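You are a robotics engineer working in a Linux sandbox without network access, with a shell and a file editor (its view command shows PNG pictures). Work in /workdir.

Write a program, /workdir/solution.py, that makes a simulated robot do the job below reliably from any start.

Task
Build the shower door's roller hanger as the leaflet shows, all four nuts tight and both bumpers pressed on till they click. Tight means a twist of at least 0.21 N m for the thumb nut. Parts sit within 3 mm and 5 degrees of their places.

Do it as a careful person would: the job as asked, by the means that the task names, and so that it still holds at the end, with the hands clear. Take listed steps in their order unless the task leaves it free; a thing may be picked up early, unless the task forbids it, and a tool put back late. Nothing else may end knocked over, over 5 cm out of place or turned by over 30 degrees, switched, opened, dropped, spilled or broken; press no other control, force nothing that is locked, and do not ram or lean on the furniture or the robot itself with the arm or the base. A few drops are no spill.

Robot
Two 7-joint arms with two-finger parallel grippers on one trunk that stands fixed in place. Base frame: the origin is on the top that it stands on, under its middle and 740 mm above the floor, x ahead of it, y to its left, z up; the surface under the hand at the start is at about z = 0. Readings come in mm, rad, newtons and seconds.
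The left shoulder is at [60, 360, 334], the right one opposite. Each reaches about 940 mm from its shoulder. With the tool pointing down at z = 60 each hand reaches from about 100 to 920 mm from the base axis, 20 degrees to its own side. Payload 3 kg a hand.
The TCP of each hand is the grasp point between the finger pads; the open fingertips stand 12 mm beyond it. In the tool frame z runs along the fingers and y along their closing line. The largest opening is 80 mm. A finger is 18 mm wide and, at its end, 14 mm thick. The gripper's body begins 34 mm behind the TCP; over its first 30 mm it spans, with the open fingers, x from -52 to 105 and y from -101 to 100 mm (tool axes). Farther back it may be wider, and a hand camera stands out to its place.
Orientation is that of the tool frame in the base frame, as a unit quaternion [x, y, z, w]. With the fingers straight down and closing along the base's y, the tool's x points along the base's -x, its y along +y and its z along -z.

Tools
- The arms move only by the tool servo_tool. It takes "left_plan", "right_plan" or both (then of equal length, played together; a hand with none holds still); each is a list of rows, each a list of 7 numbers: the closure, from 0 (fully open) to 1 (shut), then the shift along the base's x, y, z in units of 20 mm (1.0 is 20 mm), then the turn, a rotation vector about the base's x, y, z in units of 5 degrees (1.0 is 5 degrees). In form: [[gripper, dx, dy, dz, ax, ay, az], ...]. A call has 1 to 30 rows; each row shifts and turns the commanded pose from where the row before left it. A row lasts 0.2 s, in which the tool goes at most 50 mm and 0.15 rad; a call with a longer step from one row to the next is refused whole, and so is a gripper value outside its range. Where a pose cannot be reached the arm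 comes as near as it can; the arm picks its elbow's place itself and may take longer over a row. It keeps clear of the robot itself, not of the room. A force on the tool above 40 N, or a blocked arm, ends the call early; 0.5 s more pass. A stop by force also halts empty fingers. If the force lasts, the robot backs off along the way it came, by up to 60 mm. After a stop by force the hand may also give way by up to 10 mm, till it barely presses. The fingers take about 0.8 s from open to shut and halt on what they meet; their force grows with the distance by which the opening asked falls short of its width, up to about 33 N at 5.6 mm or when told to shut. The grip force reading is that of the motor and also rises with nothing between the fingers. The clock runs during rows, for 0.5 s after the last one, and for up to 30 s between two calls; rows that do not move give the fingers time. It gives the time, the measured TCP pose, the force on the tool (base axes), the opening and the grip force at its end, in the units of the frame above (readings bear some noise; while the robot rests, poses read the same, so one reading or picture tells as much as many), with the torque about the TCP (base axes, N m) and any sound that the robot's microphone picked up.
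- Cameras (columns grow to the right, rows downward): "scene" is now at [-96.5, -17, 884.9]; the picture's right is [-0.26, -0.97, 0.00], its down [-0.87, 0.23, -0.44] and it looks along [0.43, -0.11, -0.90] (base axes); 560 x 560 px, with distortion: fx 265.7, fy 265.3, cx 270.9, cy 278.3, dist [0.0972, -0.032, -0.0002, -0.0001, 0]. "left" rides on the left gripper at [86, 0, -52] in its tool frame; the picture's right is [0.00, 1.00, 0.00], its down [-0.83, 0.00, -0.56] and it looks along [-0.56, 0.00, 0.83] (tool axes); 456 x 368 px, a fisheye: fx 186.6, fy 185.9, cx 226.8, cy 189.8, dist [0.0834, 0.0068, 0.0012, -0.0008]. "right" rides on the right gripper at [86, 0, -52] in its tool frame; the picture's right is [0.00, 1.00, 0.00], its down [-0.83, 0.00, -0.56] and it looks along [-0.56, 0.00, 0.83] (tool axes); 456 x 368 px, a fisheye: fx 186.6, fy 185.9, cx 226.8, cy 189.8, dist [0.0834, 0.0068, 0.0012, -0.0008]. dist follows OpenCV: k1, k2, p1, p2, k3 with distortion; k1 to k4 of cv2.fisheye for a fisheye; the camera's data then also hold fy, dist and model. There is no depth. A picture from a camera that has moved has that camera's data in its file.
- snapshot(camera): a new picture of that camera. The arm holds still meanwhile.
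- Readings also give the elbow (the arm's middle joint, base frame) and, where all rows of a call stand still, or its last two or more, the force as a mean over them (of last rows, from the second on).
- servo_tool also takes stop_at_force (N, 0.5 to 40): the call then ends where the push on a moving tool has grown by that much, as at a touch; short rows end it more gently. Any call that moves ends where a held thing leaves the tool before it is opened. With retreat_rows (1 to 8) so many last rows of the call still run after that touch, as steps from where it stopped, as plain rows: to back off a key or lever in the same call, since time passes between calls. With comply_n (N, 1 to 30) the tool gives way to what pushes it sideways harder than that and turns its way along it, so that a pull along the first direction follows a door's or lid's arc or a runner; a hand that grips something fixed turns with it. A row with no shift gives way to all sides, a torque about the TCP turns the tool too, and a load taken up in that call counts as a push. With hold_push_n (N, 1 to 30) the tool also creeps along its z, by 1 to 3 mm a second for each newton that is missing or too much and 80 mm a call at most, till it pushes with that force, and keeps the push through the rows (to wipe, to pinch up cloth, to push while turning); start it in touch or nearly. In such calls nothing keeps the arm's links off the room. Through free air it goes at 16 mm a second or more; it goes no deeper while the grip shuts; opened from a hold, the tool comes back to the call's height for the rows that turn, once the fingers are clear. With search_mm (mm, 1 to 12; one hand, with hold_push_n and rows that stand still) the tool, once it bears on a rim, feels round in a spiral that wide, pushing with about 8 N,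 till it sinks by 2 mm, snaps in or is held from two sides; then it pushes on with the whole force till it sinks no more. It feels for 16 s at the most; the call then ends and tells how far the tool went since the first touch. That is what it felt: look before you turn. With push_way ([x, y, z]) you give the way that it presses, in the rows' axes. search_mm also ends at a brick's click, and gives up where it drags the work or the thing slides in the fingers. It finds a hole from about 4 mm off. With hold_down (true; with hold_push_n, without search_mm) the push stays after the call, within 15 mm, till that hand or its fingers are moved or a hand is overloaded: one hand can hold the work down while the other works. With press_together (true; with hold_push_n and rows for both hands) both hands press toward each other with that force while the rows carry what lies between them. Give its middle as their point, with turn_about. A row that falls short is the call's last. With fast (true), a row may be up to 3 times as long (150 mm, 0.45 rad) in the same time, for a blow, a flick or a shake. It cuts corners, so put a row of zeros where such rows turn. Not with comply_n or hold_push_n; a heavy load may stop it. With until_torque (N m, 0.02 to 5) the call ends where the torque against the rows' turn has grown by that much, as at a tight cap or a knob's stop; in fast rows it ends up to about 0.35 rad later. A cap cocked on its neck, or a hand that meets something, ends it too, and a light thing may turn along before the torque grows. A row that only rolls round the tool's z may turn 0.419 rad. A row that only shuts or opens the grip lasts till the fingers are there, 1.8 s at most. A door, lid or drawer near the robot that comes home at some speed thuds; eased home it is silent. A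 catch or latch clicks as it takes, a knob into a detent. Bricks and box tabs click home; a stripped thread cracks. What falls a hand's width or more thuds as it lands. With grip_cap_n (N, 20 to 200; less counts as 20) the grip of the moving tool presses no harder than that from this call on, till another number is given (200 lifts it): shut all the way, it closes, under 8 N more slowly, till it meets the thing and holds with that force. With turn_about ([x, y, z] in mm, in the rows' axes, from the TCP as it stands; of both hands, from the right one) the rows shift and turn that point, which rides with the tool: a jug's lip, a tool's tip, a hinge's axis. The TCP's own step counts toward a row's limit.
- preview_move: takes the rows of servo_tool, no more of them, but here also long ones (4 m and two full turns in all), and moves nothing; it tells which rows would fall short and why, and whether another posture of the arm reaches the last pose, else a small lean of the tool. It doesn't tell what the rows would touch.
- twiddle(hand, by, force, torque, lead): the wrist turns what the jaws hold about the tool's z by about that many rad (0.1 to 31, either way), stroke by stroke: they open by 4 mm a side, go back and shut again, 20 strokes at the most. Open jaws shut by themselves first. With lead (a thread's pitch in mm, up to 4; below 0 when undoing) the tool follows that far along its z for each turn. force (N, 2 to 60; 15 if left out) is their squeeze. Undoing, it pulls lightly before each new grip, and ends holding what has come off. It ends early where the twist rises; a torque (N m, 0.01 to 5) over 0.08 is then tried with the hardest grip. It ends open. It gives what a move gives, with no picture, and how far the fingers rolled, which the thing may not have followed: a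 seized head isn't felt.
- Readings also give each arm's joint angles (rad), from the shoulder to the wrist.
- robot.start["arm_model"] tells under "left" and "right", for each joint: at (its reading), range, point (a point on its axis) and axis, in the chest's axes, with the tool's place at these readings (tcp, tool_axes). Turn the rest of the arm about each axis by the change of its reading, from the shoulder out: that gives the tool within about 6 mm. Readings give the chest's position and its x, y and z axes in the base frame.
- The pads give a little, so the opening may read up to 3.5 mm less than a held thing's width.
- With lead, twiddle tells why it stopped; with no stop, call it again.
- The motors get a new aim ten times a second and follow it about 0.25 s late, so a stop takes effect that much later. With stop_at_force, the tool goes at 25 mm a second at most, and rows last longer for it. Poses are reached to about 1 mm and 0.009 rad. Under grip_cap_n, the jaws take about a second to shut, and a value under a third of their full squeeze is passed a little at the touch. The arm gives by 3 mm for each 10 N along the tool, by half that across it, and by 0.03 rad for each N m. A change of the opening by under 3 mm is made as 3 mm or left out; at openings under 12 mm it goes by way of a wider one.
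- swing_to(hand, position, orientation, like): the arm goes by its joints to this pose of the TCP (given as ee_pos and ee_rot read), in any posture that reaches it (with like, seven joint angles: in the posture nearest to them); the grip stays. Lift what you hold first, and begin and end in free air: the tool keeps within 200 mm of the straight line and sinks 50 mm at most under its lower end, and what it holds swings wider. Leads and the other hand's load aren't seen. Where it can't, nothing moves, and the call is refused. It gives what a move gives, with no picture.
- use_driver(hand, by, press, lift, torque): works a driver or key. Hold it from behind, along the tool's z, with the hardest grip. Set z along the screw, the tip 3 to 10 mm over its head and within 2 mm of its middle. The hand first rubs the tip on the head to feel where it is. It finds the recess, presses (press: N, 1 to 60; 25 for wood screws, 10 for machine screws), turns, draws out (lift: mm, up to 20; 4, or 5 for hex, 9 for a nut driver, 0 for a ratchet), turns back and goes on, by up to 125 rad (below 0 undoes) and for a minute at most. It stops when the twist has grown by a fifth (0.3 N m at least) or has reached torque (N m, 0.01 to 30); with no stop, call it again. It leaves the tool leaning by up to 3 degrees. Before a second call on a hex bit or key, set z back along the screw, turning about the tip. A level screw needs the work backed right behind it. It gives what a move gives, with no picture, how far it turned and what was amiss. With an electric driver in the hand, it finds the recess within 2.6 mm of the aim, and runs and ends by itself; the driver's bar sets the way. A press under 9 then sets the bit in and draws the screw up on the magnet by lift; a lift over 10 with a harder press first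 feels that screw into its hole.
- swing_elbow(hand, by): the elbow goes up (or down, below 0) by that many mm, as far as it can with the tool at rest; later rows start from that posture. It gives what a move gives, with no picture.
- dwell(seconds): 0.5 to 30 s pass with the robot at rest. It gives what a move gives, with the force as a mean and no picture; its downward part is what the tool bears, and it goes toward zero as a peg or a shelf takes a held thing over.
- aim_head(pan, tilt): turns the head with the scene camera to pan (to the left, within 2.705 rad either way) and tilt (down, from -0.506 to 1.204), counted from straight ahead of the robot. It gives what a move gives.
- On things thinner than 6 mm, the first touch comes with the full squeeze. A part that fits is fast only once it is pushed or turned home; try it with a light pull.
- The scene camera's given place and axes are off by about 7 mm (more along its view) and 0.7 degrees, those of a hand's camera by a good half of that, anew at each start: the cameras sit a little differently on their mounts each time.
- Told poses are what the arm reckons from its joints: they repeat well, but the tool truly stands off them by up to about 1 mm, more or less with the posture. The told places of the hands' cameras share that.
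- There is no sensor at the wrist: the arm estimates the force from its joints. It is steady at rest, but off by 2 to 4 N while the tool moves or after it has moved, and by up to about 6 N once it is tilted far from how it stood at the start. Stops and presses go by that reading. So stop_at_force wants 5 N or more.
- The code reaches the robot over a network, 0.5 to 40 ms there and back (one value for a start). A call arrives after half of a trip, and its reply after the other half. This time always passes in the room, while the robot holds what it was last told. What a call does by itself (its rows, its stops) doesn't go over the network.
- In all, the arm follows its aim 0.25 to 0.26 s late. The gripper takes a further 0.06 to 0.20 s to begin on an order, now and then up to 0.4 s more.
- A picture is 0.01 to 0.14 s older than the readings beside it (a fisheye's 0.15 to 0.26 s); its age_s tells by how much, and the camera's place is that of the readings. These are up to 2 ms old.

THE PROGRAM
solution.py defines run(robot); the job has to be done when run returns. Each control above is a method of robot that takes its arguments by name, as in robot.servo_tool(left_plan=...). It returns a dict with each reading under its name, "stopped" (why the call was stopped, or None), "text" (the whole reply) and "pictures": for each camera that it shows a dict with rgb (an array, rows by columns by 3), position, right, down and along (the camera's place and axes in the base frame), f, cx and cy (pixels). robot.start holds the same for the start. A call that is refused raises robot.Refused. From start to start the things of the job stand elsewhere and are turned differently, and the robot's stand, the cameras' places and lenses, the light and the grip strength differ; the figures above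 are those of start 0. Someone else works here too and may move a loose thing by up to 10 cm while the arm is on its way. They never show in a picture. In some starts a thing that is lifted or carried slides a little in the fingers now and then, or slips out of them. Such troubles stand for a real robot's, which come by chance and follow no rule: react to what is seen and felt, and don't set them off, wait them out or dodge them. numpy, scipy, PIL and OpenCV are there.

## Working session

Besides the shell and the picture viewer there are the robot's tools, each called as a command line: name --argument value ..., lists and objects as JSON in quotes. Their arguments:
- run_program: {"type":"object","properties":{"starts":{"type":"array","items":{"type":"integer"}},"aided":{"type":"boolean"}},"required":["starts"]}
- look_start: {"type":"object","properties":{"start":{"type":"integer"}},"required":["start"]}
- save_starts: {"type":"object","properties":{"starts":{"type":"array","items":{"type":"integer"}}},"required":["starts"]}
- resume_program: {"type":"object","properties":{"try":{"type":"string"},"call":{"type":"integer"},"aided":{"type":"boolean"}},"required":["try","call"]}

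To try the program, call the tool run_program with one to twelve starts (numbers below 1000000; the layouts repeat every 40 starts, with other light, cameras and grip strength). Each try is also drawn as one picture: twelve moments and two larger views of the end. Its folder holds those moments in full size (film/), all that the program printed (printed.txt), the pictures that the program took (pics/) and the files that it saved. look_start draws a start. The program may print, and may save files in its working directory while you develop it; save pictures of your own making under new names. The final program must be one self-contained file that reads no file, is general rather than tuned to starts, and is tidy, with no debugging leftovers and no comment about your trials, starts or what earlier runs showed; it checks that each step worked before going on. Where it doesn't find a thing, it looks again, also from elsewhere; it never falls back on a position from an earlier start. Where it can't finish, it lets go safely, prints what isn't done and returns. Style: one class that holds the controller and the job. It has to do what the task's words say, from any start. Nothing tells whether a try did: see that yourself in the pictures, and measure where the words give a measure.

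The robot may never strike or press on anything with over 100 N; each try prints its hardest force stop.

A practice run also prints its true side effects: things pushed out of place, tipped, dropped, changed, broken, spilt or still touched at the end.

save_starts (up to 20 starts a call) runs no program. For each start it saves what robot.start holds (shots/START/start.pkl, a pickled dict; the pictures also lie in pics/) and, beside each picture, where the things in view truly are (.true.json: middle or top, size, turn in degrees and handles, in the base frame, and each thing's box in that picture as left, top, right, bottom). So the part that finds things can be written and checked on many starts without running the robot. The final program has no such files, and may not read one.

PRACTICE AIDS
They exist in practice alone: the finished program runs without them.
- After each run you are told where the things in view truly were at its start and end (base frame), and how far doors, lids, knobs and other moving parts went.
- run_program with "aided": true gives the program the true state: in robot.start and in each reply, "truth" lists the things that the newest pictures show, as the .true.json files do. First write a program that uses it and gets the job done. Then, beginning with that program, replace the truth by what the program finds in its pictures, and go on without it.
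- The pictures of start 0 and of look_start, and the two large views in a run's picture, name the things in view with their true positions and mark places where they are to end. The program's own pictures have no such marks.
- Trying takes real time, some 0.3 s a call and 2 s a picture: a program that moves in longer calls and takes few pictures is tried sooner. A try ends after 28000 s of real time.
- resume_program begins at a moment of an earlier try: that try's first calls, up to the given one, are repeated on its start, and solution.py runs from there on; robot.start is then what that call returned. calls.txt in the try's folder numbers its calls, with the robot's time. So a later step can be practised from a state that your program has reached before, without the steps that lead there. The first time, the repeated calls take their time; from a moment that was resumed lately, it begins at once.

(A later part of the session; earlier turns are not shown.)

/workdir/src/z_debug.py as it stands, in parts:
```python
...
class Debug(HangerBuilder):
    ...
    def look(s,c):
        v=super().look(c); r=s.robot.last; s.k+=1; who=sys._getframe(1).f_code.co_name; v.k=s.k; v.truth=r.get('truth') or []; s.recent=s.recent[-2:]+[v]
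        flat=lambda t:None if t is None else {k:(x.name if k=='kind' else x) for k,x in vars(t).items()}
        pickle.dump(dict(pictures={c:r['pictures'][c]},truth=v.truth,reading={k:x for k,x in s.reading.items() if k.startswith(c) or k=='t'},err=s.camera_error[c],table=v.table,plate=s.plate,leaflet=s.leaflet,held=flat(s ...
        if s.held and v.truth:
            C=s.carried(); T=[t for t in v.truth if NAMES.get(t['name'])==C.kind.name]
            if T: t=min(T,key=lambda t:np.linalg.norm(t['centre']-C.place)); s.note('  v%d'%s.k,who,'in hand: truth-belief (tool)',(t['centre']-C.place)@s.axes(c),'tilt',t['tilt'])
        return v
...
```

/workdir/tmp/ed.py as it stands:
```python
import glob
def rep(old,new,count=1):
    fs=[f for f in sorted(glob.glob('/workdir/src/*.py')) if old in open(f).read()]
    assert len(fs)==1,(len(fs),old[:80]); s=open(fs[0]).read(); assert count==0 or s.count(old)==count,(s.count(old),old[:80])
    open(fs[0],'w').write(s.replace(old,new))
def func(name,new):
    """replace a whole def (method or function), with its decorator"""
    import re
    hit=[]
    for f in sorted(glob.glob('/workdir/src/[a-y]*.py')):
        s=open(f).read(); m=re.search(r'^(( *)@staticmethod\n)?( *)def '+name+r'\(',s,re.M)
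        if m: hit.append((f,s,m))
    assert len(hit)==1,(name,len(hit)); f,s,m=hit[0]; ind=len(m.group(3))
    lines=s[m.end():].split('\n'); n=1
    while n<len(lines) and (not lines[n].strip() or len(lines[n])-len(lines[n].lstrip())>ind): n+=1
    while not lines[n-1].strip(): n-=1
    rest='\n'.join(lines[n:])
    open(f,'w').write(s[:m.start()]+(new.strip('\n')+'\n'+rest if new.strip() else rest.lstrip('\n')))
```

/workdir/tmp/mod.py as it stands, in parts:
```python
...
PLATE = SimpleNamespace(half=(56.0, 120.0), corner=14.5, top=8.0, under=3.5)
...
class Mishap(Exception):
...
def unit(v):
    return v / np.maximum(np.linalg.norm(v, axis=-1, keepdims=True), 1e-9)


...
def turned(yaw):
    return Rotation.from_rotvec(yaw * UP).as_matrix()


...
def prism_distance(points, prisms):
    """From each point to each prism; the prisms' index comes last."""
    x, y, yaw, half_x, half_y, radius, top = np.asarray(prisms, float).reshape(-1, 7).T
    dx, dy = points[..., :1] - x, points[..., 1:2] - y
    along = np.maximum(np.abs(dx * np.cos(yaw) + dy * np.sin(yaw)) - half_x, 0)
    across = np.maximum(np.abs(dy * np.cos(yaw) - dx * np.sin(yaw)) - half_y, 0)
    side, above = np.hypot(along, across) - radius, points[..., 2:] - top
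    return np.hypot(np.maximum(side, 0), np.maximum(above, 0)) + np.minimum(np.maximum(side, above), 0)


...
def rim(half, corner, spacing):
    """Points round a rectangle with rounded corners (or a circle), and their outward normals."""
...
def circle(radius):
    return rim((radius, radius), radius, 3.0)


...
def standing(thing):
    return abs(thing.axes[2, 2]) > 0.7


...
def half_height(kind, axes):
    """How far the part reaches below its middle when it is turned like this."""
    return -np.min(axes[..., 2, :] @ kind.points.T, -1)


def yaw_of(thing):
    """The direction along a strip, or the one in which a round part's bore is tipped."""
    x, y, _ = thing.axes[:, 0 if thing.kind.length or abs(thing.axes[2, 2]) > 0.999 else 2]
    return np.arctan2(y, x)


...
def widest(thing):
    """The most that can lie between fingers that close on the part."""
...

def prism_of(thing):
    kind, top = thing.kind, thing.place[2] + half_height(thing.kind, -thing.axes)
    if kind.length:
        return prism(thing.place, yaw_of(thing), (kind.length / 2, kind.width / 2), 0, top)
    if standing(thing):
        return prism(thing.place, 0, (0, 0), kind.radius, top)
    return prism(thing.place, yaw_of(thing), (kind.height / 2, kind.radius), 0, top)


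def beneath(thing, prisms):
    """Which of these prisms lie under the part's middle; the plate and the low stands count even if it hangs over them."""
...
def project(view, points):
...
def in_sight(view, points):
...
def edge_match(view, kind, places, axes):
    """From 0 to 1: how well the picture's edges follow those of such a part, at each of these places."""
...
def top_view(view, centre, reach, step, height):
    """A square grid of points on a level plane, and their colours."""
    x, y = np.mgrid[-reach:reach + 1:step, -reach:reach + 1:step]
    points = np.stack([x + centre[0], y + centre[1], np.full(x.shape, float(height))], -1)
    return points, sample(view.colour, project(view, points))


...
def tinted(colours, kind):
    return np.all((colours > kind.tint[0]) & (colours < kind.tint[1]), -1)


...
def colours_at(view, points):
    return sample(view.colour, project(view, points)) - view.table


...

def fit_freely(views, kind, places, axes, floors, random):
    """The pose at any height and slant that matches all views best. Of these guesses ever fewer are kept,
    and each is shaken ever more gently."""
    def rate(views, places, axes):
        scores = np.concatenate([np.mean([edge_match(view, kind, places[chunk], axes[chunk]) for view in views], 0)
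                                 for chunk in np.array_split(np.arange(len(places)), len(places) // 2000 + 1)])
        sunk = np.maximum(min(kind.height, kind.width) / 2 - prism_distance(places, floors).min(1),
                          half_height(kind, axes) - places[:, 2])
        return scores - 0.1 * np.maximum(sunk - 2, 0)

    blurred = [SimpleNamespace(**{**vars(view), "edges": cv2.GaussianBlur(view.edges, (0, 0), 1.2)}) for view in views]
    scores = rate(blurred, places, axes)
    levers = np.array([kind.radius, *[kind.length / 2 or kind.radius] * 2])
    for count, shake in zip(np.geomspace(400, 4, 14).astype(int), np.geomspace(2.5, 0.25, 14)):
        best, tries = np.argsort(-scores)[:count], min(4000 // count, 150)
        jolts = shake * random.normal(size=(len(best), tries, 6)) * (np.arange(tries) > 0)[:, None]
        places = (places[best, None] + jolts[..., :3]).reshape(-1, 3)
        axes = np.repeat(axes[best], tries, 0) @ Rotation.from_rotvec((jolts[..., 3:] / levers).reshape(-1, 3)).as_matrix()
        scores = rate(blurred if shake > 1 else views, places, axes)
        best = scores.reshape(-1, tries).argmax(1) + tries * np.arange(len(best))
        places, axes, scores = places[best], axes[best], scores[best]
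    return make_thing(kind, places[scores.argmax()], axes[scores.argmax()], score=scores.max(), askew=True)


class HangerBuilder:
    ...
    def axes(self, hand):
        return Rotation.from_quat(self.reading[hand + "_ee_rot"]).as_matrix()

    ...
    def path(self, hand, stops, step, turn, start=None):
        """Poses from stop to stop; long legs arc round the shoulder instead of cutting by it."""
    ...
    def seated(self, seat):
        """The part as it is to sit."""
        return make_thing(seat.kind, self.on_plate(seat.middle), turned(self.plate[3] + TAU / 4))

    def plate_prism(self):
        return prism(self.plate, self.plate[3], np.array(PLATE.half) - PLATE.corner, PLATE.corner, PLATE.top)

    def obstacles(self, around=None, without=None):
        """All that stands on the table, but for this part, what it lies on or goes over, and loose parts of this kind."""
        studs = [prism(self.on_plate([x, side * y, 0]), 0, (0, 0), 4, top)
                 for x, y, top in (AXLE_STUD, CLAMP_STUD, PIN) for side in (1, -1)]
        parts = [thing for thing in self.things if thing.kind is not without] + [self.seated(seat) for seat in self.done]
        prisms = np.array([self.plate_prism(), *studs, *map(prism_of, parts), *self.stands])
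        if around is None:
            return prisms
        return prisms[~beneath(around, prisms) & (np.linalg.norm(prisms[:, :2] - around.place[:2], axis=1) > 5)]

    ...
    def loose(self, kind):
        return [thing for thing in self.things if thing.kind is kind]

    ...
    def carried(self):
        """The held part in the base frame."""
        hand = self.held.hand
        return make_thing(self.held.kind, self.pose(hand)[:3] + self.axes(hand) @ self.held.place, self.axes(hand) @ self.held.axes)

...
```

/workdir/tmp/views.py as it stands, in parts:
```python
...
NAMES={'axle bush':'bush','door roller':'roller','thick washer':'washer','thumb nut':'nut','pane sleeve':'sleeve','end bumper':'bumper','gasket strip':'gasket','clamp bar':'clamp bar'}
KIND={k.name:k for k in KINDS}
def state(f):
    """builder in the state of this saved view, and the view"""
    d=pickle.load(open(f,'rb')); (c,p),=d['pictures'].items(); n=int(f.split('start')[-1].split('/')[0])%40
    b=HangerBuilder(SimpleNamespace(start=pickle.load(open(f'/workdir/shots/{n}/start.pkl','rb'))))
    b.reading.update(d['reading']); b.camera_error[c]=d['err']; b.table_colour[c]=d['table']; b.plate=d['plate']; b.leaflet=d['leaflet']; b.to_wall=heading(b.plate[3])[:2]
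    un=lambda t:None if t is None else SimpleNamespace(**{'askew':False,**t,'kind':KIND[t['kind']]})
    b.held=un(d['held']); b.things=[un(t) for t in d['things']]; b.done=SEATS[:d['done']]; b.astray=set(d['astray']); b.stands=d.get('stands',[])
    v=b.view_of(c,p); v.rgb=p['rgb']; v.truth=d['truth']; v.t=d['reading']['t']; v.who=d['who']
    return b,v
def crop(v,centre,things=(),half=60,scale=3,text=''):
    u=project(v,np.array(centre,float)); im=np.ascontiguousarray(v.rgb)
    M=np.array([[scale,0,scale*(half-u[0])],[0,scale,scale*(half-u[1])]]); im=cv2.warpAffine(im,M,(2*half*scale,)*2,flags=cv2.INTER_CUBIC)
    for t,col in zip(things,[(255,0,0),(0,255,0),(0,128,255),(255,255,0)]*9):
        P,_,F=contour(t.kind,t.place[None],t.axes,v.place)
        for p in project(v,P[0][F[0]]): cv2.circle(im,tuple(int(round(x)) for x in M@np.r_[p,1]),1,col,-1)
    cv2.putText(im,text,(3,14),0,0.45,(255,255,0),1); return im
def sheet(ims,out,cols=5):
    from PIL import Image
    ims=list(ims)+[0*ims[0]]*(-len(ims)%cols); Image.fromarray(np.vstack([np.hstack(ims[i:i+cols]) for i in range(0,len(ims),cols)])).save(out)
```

```bash
cd /workdir/tmp && ls ../runs/026_start7/v13[4-9]* ../runs/026_start7/v14[5-9]* ../runs/026_start7/v15[0-2]* | xargs -n1 basename | tr '\n' ' '; cat > t1.py <<'EOF'
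from views import *
ims=[]
for k,c in ((138,(363,165,14)),(134,(363,165,14)),(135,(363,165,14)),(139,None),(149,(336,29,14)),(146,(336,29,14)),(147,(336,29,14)),(150,None)):
    b,v=state(glob.glob('../runs/026_start7/v%03d_*'%k)[0])
    if c is None: c=b.carried().place
    ims.append(crop(v,c,half=45,scale=4,text=str(k)))
sheet(ims,'o1.png',4)
EOF
python3 t1.py
```

```text
v134_pick.pkl v135_look_from.pkl v136_look_from.pkl v137_look_from.pkl v138_pick.pkl v139_face_seat.pkl v145_face_seat.pkl v146_look_from.pkl v147_look_from.pkl v148_look_from.pkl v149_pick.pkl v150_face_seat.pkl v151_face_seat.pkl v152_face_seat.pkl 
```

View /workdir/tmp/o1.png

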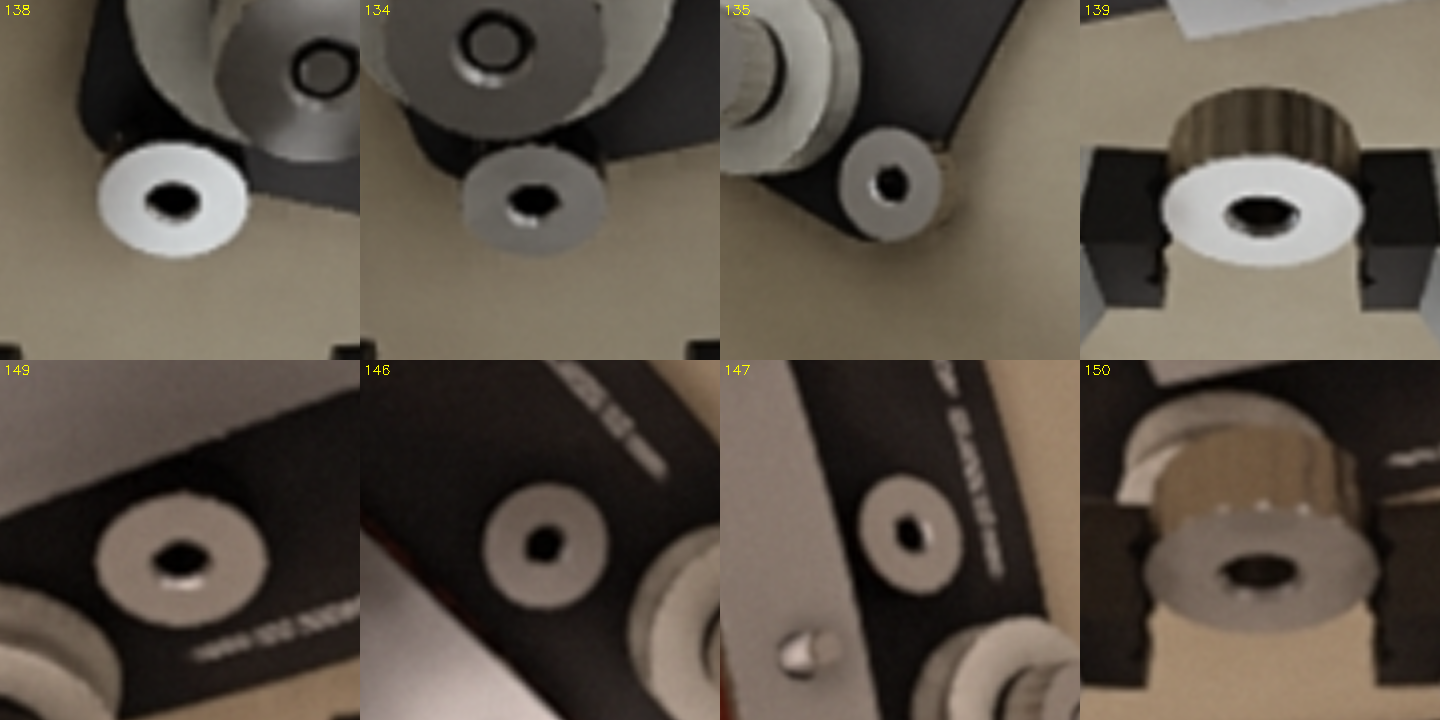

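```bash
cd /workdir && python3 - <<'EOF'
import glob,re,numpy as np
from collections import Counter
H=[];F=Counter()
for d in sorted(glob.glob('runs/0*_start*')):
    if int(d[5:8])<19: continue
    try: L=open(d+'/log.txt').read().split('\n')
    except: continue
    cur=None
    for l in L:
        if '=====' in l: cur=l.split('===== ')[1]
        m=re.search(r'face_seat in hand.*tilt (\d+)',l)
        if m and int(m.group(1))>150: F[(d[5:],cur)]+=1
        if ' lower ' in l and ' nut ' in l:
            w=l.split(); H.append((float(w[-2]),d[5:],cur))
h=np.array([x[0] for x in H]); print(np.histogram(h,bins=[-2,1,2,3,4,5,6,6.5,7,7.5,8,8.8,10,13]))
print([x for x in H if x[0]<6]); print(F)
EOF
```

```text
(array([  1,   0,   0,   0,   0,   1,   5,  49, 129,  37,   4,  11,   8]), array([-2. ,  1. ,  2. ,  3. ,  4. ,  5. ,  6. ,  6.5,  7. ,  7.5,  8. ,
        8.8, 10. , 13. ]))
[(5.93, '023_start25', 'left nut (axle stud)'), (0.5, '026_start7', 'right nut (clamp studs)')]
Counter({('020_start3', 'gasket (clamp studs)'): 1, ('024_start13', 'left sleeve (clamp studs)'): 1, ('024_start27', 'right sleeve (clamp studs)'): 1, ('026_start20', 'left roller (axle stud)'): 1, ('026_start20', 'right roller (axle stud)'): 1, ('026_start34', 'right roller (axle stud)'): 1, ('026_start7', 'left roller (axle stud)'): 1, ('026_start7', 'right sleeve (clamp studs)'): 1, ('026_start7', 'right nut (clamp studs)'): 1})
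```

```bash
cd /workdir && grep -v " map \|preview\|lower\|push\|stroke\|hold \|swing\|on stud\|INSPECT\|=====\|^[0-9]* #[0-9]* set_down" runs/026_start3/log.txt | sed 's/STOPPED servo_tool stopped in/STOP/; s/the commanded pose.*//; s/in hand: truth-belief (tool)//' | cut -c1-130 | awk '$1>386' | head -64
```

```text
390 #324   v52 set_down  [-1.49 -0.05 -0.52] tilt 90
399 #334 seize right bush [402.81  82.14   9.27] axis [ 0.48  0.86 -0.2 ] score 0.45 yaw/lean [60.96 42.  ]
406 #340   width 20.2 [ 0.63 -0.   10.47]
410 #345   v55 set_down  [-0.49 -0.22 -0.43] tilt 90
424 #355 seize right bush [402.87 123.4    9.27] axis [ 0.49  0.85 -0.2 ] score 0.39 yaw/lean [240. -25.]
431 #360   width 13.8 [-4.42 -0.    9.29]
435 #365   v58 set_down  [-3.18 -0.24  1.77] tilt 91
441 #371 MISHAP the bush cannot be taken upright
464 #381 seize left bush [398.64 118.94   9.27] axis [ 0.51  0.84 -0.2 ] score 0.43 yaw/lean [-121.44  -25.  ]
468 #384   width 13.8 [-3.91 -0.   10.01]
474 #389   v61 set_down  [ 1.04  0.36 -0.47] tilt 90
482 #399 seize left bush [400.26 280.94   9.27] axis [ 0.85  0.49 -0.2 ] score 0.37 yaw/lean [-150.  -25.]
488 #404   width 13.9 [-4.71 -0.    9.21]
493 #409   v64 set_down  [-0.06  0.12  0.42] tilt 90
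502 #419 seize left bush [440.73 359.86   9.27] axis [ 0.49  0.85 -0.2 ] score 0.36 yaw/lean [-120.  -25.]
509 #425   width 13.8 [-3.82 -0.   10.22]
512 #430   v67 set_down  [ 0.84 -0.48 -0.49] tilt 91
521 #440 seize left bush [437.11 400.87   9.27] axis [ 0.44  0.88 -0.2 ] score 0.39 yaw/lean [-116.64  -25.  ]
528 #446   width 13.9 [-4.68 -0.    9.02]
532 #451   v70 set_down  [ 1.56  0.19 -0.95] tilt 91
541 #461 seize left bush [478.19 399.12   9.27] axis [ 0.51  0.84 -0.2 ] score 0.39 yaw/lean [-121.44  -25.  ]
548 #467   width 20.6 [-3.33  0.   10.42]
553 #472   v73 set_down  [ 3.16 -0.11 -1.41] tilt 91
561 #482 seize left bush [443.36 403.97   9.27] axis [ 0.86  0.47 -0.2 ] score 0.41 yaw/lean [-151.44  -25.  ]
568 #488   width 14.0 [-4.81 -0.    9.01]
574 #493   v76 set_down  [0.86 0.18 0.09] tilt 91
574 #494 STOP row 2 (left hand): the held thing left the tool; 
575 #494 MISHAP the bush slipped out of the fingers
586 #505 seize left bush [483.88 405.75   9.27] axis [-0.14  0.97 -0.2 ] score 0.48 yaw/lean [-81.96 -25.  ]
590 #508   width 13.8 [-3.62 -0.    9.48]
595 #513   v79 set_down  [-0.5   0.37  0.51] tilt 91
603 #523 seize left bush [519.23 399.02   9.27] axis [ 0.    0.98 -0.2 ] score 0.46 yaw/lean [-90. -25.]
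610 #529   width 13.8 [-4.64 -0.   10.13]
615 #534   v82 set_down  [ 1.06  0.13 -1.07] tilt 91
623 #544 seize left bush [439.15 359.25   9.27] axis [ 0.02  0.98 -0.2 ] score 0.48 yaw/lean [-91.44 -25.  ]
630 #550   width 13.8 [-4.09  0.    9.63]
635 #555   v85 set_down  [-2.11  0.03  0.56] tilt 90
644 #565 seize left bush [521.09 398.78   9.27] axis [-0.49  0.85 -0.2 ] score 0.49 yaw/lean [-60. -25.]
648 #568   width 13.9 [-4.79 -0.    9.82]
652 #573   v88 set_down  [ 0.4  -0.25  0.33] tilt 90
662 #583 seize left bush [439.55 400.86   9.27] axis [ 0.02  0.98 -0.2 ] score 0.43 yaw/lean [-90.96 -25.  ]
668 #589   width 13.9 [-3.88  0.    9.55]
673 #594   v91 set_down  [ 0.83  0.37 -0.58] tilt 90
682 #604 seize left bush [519.84 399.71   9.27] axis [ 0.52  0.83 -0.2 ] score 0.39 yaw/lean [-122.4  -25. ]
689 #610   width 13.9 [-4.16  0.    8.53]
694 #615   v94 set_down  [ 4.84 -0.37 10.37] tilt 69
695 #617 STOP row 4 (left hand): the held thing left the tool; 
696 #617 MISHAP the bush slipped out of the fingers
708 #628 seize left bush [411.11 368.86   9.27] axis [ 0.97  0.13 -0.2 ] score 0.39 yaw/lean [-67.56  42.  ]
715 #634   width 19.9 [-4.7  -0.    4.55]
721 #639   v97 set_down  [ 1.34 -0.31 -1.09] tilt 90
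732 #649 seize left bush [480.75 401.98   9.27] axis [-0.02  0.98 -0.2 ] score 0.43 yaw/lean [90.96 42.  ]
740 #655   width 13.9 [ 1.24  0.   10.8 ]
745 #660   v100 set_down  [0.38 0.12 0.33] tilt 90
754 #670 seize left bush [439.   359.48   9.27] axis [ 0.49  0.85 -0.2 ] score 0.43 yaw/lean [60. 42.]
761 #676   width 13.9 [ 1.56  0.   10.09]
769 #681   v103 set_down  [ 0.6  -0.47  1.17] tilt 89
778 #691 seize left bush [400.57 281.66   9.27] axis [ 0.5  -0.84 -0.2 ] score 0.4 yaw/lean [-59.04  42.  ]
785 #697   width 13.9 [ 1.04 -0.   11.08]
789 #702   v106 set_down  [0.67 0.14 0.86] tilt 89
798 #712 seize left bush [401.5  240.42   9.27] axis [ 0.5  -0.84 -0.2 ] score 0.41 yaw/lean [-59.04  42.  ]
805 #718   width 13.9 [ 1.31  0.   10.4 ]
810 #723   v109 set_down  [ 0.05 -0.22  1.1 ] tilt 89
820 #733 seize left bush [401.35 281.03   9.27] axis [-0.   -0.98 -0.2 ] score 0.48 yaw/lean [-90.  42.]
```

```bash
cd /workdir/tmp && cat > t1.py <<'EOF'
from views import *
ims=[]
for run,ks in (('026_start34',(46,47,48,49,50)),('026_start20',(50,51,52,54,56)),('026_start7',(48,49,57,58,64))):
  for k in ks:
    b,v=state(glob.glob('../runs/%s/v%03d_*'%(run,k))[0])
    T=[t for t in v.truth if t['name']=='thick washer' and t['centre'][2]<15]
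    c=min(T,key=lambda t:np.linalg.norm(np.array(t['centre'])[:2]-v.place[:2]))['centre'] if T else b.plate[:3]
    v.rgb=(255*(v.rgb/255.)**0.7).astype(np.uint8)
    ims.append(crop(v,c,half=40,scale=4,text=run[-2:]+' '+str(k)))
sheet(ims,'o1.png',5)
EOF
python3 t1.py
```

```text
(no output)
```

View /workdir/tmp/o1.png

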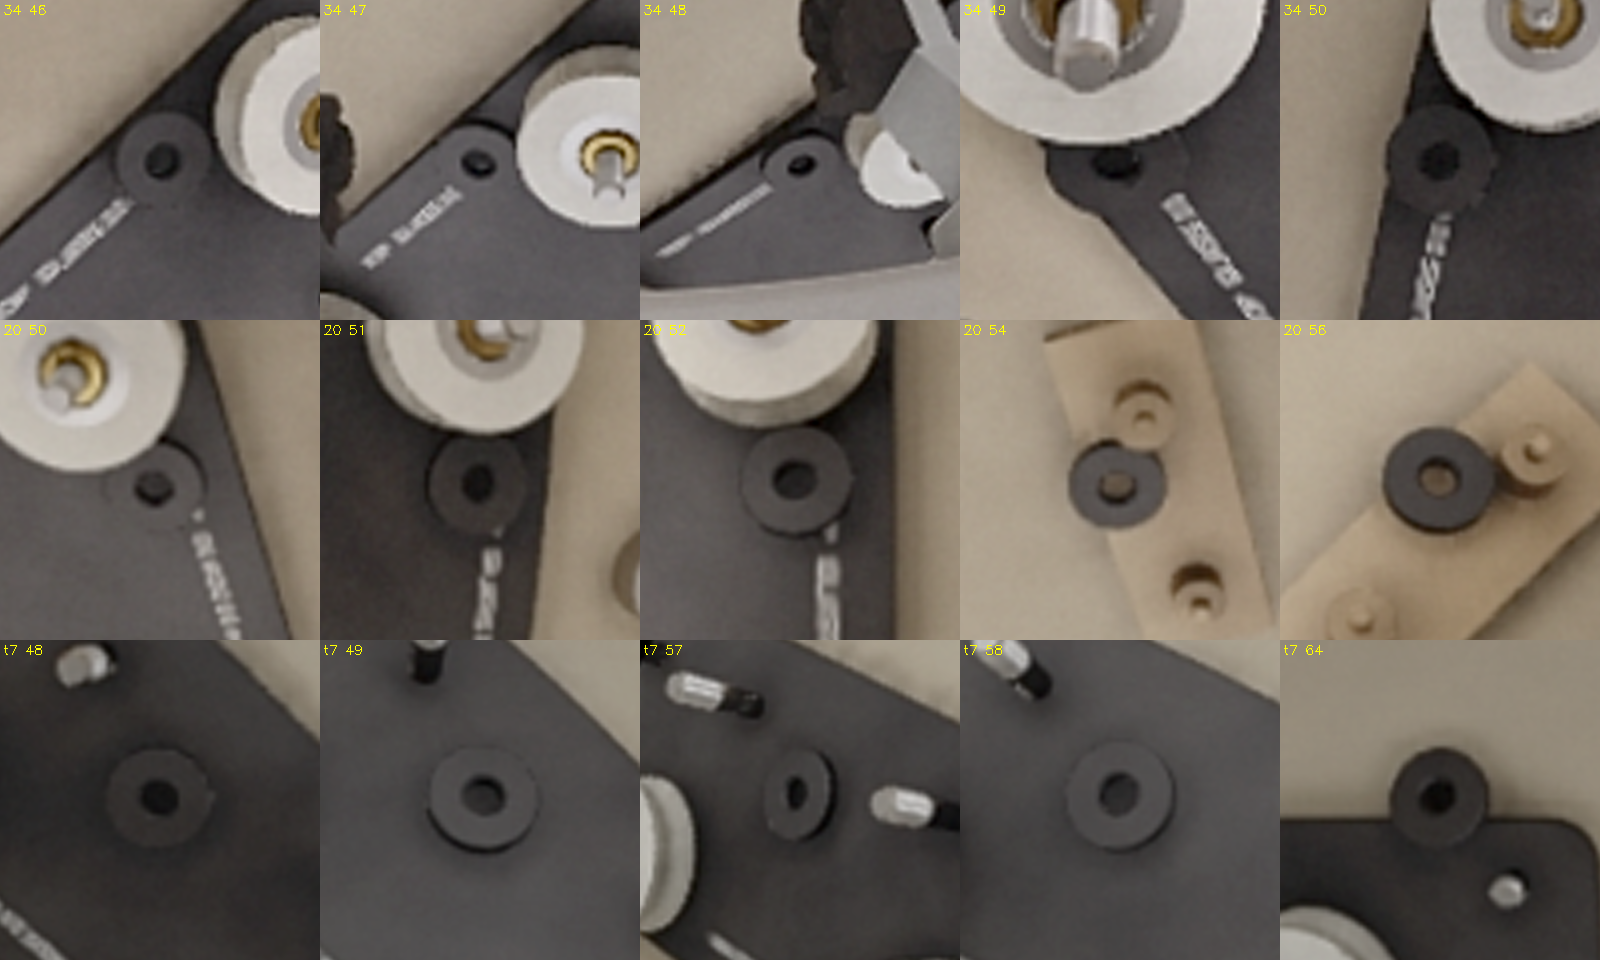

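```bash
cd /workdir && cat > tmp/e34.py <<'EOF'
import sys; sys.path.insert(0,'tmp')
from ed import *
func('prism','''
def prism(place, yaw, half, radius, top, bottom=0.0):
    """An upright obstacle: a rectangle of these half sizes, grown by the radius. Nothing passes under it."""
    return np.array([place[0], place[1], yaw, half[0], half[1], radius, bottom, top], float)
''')
rep('''x, y, yaw, half_x, half_y, radius, top = np.asarray(prisms, float).reshape(-1, 7).T''','''x, y, yaw, half_x, half_y, radius, _, top = np.asarray(prisms, float).reshape(-1, 8).T''')
func('prism_of','''
def prism_of(thing):
    kind = thing.kind
    heights = thing.place[2] + half_height(kind, -thing.axes), thing.place[2] - half_height(kind, thing.axes)
    if kind.length:
        return prism(thing.place, yaw_of(thing), (kind.length / 2, widest(thing) / 2), 0, *heights)
    if standing(thing):
        return prism(thing.place, 0, (0, 0), kind.radius, *heights)
    return prism(thing.place, yaw_of(thing), (kind.height / 2, kind.radius), 0, *heights)
''')
rep('PLATE.corner, PLATE.corner, PLATE.top)','PLATE.corner, PLATE.corner, PLATE.top, PLATE.under)')
rep('0, (0, 0), 4, top)','0, (0, 0), 4, top, PLATE.top)')
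func('guesses','''
def left_over(view, kind, prisms):
    """The view with only those edges that border on the part's colour and are no outline of these known things."""
    kept = cv2.dilate(tinted(view.colour - view.table, kind).astype(np.uint8), np.ones((5, 5), np.uint8))
    for x, y, yaw, half_x, half_y, radius, bottom, top in prisms:
        border = rim((half_x + radius, half_y + radius), radius, 4)[0] @ turned(yaw).T
        pixels = project(view, np.vstack([border + [x, y, bottom], border + [x, y, top]]))
        if top - bottom < 7:
            lines = np.split(pixels, 2)
        else:
            lines = [cv2.convexHull(pixels.astype(np.float32))[:, 0]]
        for pixel in np.vstack(lines):
            pass
        solid = np.zeros_like(kept)
        cv2.fillConvexPoly(solid, np.round(cv2.convexHull(pixels.astype(np.float32)) * 16).astype(np.int32), 1, shift=4)
        kept &= 1 - cv2.morphologyEx(solid, cv2.MORPH_GRADIENT, np.ones((5, 5), np.uint8))
    return SimpleNamespace(**{**vars(view), "edges": view.edges * kept[..., None]})


def guesses(views, kind, centre, prisms, random):
    """Places and axes worth trying round this centre: level on top of whatever is there, and slanted through pairs
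    of points that have the part's colour in all views."""
    level = top_view(views[0], centre, 150, 2, 0)[0].reshape(-1, 3)
    level[:, 2] = np.max((prism_distance(level, prisms) < 0) * prisms[:, -1], 1) + kind.height / 2
    cloud = centre * [1, 1, 0] + random.uniform([-170, -170, 0], [170, 170, 60], (250000, 3))
    for view in views:
        cloud = cloud[tinted(colours_at(view, cloud), kind) | ~in_sight(view, cloud)]
    cloud = cloud[(prism_distance(cloud, prisms).min(1) > 0) & (np.sum([in_sight(view, cloud) for view in views], 0) > 1)]
    ends = cloud[random.integers(max(len(cloud), 1), size=(2, 10 ** 6 * bool(len(cloud))))]
    spans = np.linalg.norm(ends[0] - ends[1], axis=1) / (kind.length or 2 * kind.radius)
    ends = ends[:, (spans > 0.6) & (spans < 1.05)][:, :30000]
    along = unit(ends[0] - ends[1])
    aside = unit(np.cross(random.normal(size=along.shape), along))
    return (np.vstack([level, ends.mean(0)]),
            np.vstack([np.tile(np.eye(3), (len(level), 1, 1)), np.stack([along, aside, np.cross(along, aside)], -1)]))
''')
rep('def fit_freely(views, kind, places, axes, floors, random):','def fit_freely(views, kind, places, axes, prisms, random):')
rep('''        scores = np.concatenate([np.mean([edge_match(view, kind, places[chunk], axes[chunk]) for view in views], 0)
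                                 for chunk in np.array_split(np.arange(len(places)), len(places) // 2000 + 1)])
        sunk = np.maximum(min(kind.height, kind.width) / 2 - prism_distance(places, floors).min(1),
                          half_height(kind, axes) - places[:, 2])
        return scores - 0.1 * np.maximum(sunk - 2, 0)
''','''        if len(places) > 2000:
            return np.r_[rate(views, places[:2000], axes[:2000]), rate(views, places[2000:], axes[2000:])]
        inside = places[:, None] + core @ axes.swapaxes(1, 2)
        sunk = np.maximum(1 - prism_distance(inside, prisms).min((1, 2)), half_height(kind, axes) - places[:, 2] - 2)
        return np.mean([edge_match(view, kind, places, axes) for view in views], 0) - 0.05 * np.maximum(sunk, 0)
''')
rep('''    blurred = [SimpleNamespace''','''    core = rim((60, 12), 0, 20)[0] if kind.length else circle(0.4 * kind.width)[0][::2]
    blurred = [SimpleNamespace''')
EOF
python3 tmp/e34.py; cd tmp; cat > insp.py <<'EOF'
from views import *
import re
def cases(runs):
    out=[]
    for run in runs:
        for d in sorted(glob.glob('../runs/%s*'%run)):
            fs=sorted(glob.glob(d+'/v*.pkl')); seen=set()
            for l in open(d+'/log.txt'):
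                m=re.search(r'INSPECT v(\d+)-(\d+) ([a-z ]+) true',l)
                if m and int(m.group(2))>int(m.group(1)) and m.group(1) not in seen:
                    seen.add(m.group(1)); out.append((d,m.group(3),[f for f in fs if int(m.group(1))<=int(f.split('/v')[-1][:3])<=int(m.group(2))]))
                m=re.search(r'#(\d+) free fit ([a-z ]+) \[',l)
    return out
def load(case):
    d,k,fs=case; S=[state(f) for f in fs]; b=S[0][0]; views=[v for _,v in S]; kind=KIND[k]
    centre=np.mean([v.place for v in views],0)*[1,1,0]
    known=[t.place for t in b.loose(kind)]+[b.seated(s).place for s in b.done if s.kind is kind]
    T=[t for v in views for t in v.truth if NAMES.get(t['name'])==k and all(np.linalg.norm(p-t['centre'])>6 for p in known) and np.linalg.norm((t['centre']-centre)[:2])<170]
    return b,views,kind,centre,(min(T,key=lambda t:np.linalg.norm(t['centre']-centre)) if T else None)
def one(case):
    b,views,kind,centre,T=load(case); prisms=b.obstacles(); t0=time.process_time()
    prisms=prisms[prism_distance(centre,prisms)<260]
    lv=[left_over(v,kind,prisms) for v in views]
    P,A=guesses(views,kind,centre,prisms,b.random); t=fit_freely(lv,kind,P,A,prisms,b.random); cpu=time.process_time()-t0
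    tilt=lambda t:np.degrees(np.arccos(abs(t.axes[2,2])))
    s='%s %s %-9s n%d cpu %2.0f | fit %.2f tilt %2.0f'%(case[0][8:],case[2][0].split('/v')[-1][:3],kind.name,len(views),cpu,t.score,tilt(t))
    if T is None: return s+' NO TRUTH '+str(t.place)
    c=np.array(T['centre']); s+=' err %5.1f (true tilt %3d z %2.0f)'%(np.linalg.norm(t.place-c),T['tilt'],c[2])
    if np.linalg.norm(t.place-c)>5:
        t=fit_freely(lv,kind,c+b.random.normal(size=(8000,3)),Rotation.random(8000).as_matrix(),prisms,b.random); s+=' seeded %.2f err %.1f'%(t.score,np.linalg.norm(t.place-c))
    p2=np.vstack([prisms,prism_of(t)]); lv=[left_over(v,kind,p2) for v in views]
    f=fit_freely(lv,kind,*guesses(views,kind,centre,p2,b.random),p2,b.random)
    return s+' | false %.2f at %s tilt %.0f'%(f.score,((f.place-b.plate[:3])@turned(b.plate[3])).round(),tilt(f))
if __name__=='__main__':
    from multiprocessing import Pool
    C=cases(sys.argv[1].split(','))
    if len(sys.argv)>2: C=[c for c in C if c[1] in sys.argv[2].split(',')]
    with Pool(2) as p:
        for r in p.imap(one,C): print(r,flush=True)
EOF
OMP_NUM_THREADS=1 OPENBLAS_NUM_THREADS=1 timeout 570 python3 insp.py 026 washer,nut
```

```text
multiprocessing.pool.RemoteTraceback: 
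"""
Traceback (most recent call last):
  File "/workdir/tmp/insp.py", line 21, in one
    b,views,kind,centre,T=load(case); prisms=b.obstacles(); t0=time.process_time()
                                             ~~~~~~~~~~~^^
  File "/workdir/tmp/mod.py", line 792, in obstacles
    prisms = np.array([self.plate_prism(), *studs, *map(prism_of, parts), *self.stands])
ValueError: setting an array element with a sequence. The requested array has an inhomogeneous shape after 1 dimensions. The detected shape was (24,) + inhomogeneous part.
"""

The above exception was the direct cause of the following exception:

Traceback (most recent call last):
  File "/workdir/tmp/insp.py", line 39, in <module>
    for r in p.imap(one,C): print(r,flush=True)
             ~~~~~~^^^^^^^
ValueError: setting an array element with a sequence. The requested array has an inhomogeneous shape after 1 dimensions. The detected shape was (24,) + inhomogeneous part.
```

```bash
cd /workdir && python3 - <<'EOF'
import sys; sys.path.insert(0,'tmp')
from ed import *
rep('''        if top - bottom < 7:
            lines = np.split(pixels, 2)
        else:
            lines = [cv2.convexHull(pixels.astype(np.float32))[:, 0]]
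        for pixel in np.vstack(lines):
            pass
''','')
s=open('tmp/views.py').read()
s=s.replace("b.stands=d.get('stands',[])","b.stands=[p if len(p)==8 else np.insert(p,6,0) for p in d.get('stands',[])]")
open('tmp/views.py','w').write(s)
EOF
cd tmp; OMP_NUM_THREADS=1 OPENBLAS_NUM_THREADS=1 timeout 570 python3 insp.py 026 washer,nut
```

```text
026_start20 050 washer    n3 cpu  6 | fit 0.40 tilt 54 err 159.9 (true tilt   0 z 11) seeded 0.39 err 1.9 | false 0.44 at [42. -4. 20.] tilt 83
026_start20 084 washer    n2 cpu  4 | fit 0.48 tilt  1 err   0.4 (true tilt   0 z 11) | false 0.44 at [182. 295.  12.] tilt 71
026_start20 135 washer    n2 cpu  4 | fit 0.54 tilt 46 err 105.8 (true tilt   0 z 11) seeded 0.48 err 0.5 | false 0.55 at [191. 234.  21.] tilt 46
026_start34 046 washer    n3 cpu  7 | fit 0.52 tilt 54 err 231.8 (true tilt   0 z 11) seeded 0.38 err 0.5 | false 0.49 at [273. -47.  35.] tilt 49
026_start34 050 washer    n2 cpu  4 | fit 0.46 tilt  7 err   0.8 (true tilt   0 z 11) | false 0.39 at [44.  6. 20.] tilt 67
026_start34 059 washer    n3 cpu  7 | fit 0.34 tilt  4 err   0.7 (true tilt   0 z 11) | false 0.31 at [33. 20. 28.] tilt 67
026_start7 048 washer    n2 cpu  4 | fit 0.50 tilt  7 err   1.1 (true tilt   0 z 11) | false 0.40 at [ 34. -13.  20.] tilt 59
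026_start7 057 washer    n3 cpu  6 | fit 0.54 tilt  2 err   1.6 (true tilt   0 z 11) | false 0.32 at [34.  2. 19.] tilt 59
026_start7 064 washer    n3 cpu  6 | fit 0.52 tilt 29 err   0.3 (true tilt  26 z  8) | false 0.33 at [28. 33. 15.] tilt 39
026_start7 074 nut       n3 cpu  6 | fit 0.49 tilt 22 err   1.1 (true tilt  24 z 19) | false 0.19 at [37.  2. 21.] tilt 71
026_start7 085 nut       n3 cpu  6 | fit 0.38 tilt  3 err   1.3 (true tilt   0 z 14) | false 0.22 at [188.  99.  55.] tilt 55
026_start7 131 nut       n3 cpu  6 | fit 0.40 tilt  2 err   1.4 (true tilt   0 z 14) | false 0.25 at [202.  45.  39.] tilt 54
026_start7 135 nut       n3 cpu  6 | fit 0.39 tilt  4 err   0.9 (true tilt   0 z 14) | false 0.16 at [-24.  13.  40.] tilt 86
026_start7 146 nut       n3 cpu  6 | fit 0.52 tilt  2 err   1.2 (true tilt 180 z 14) | false 0.16 at [  7. -24.  27.] tilt 24
```

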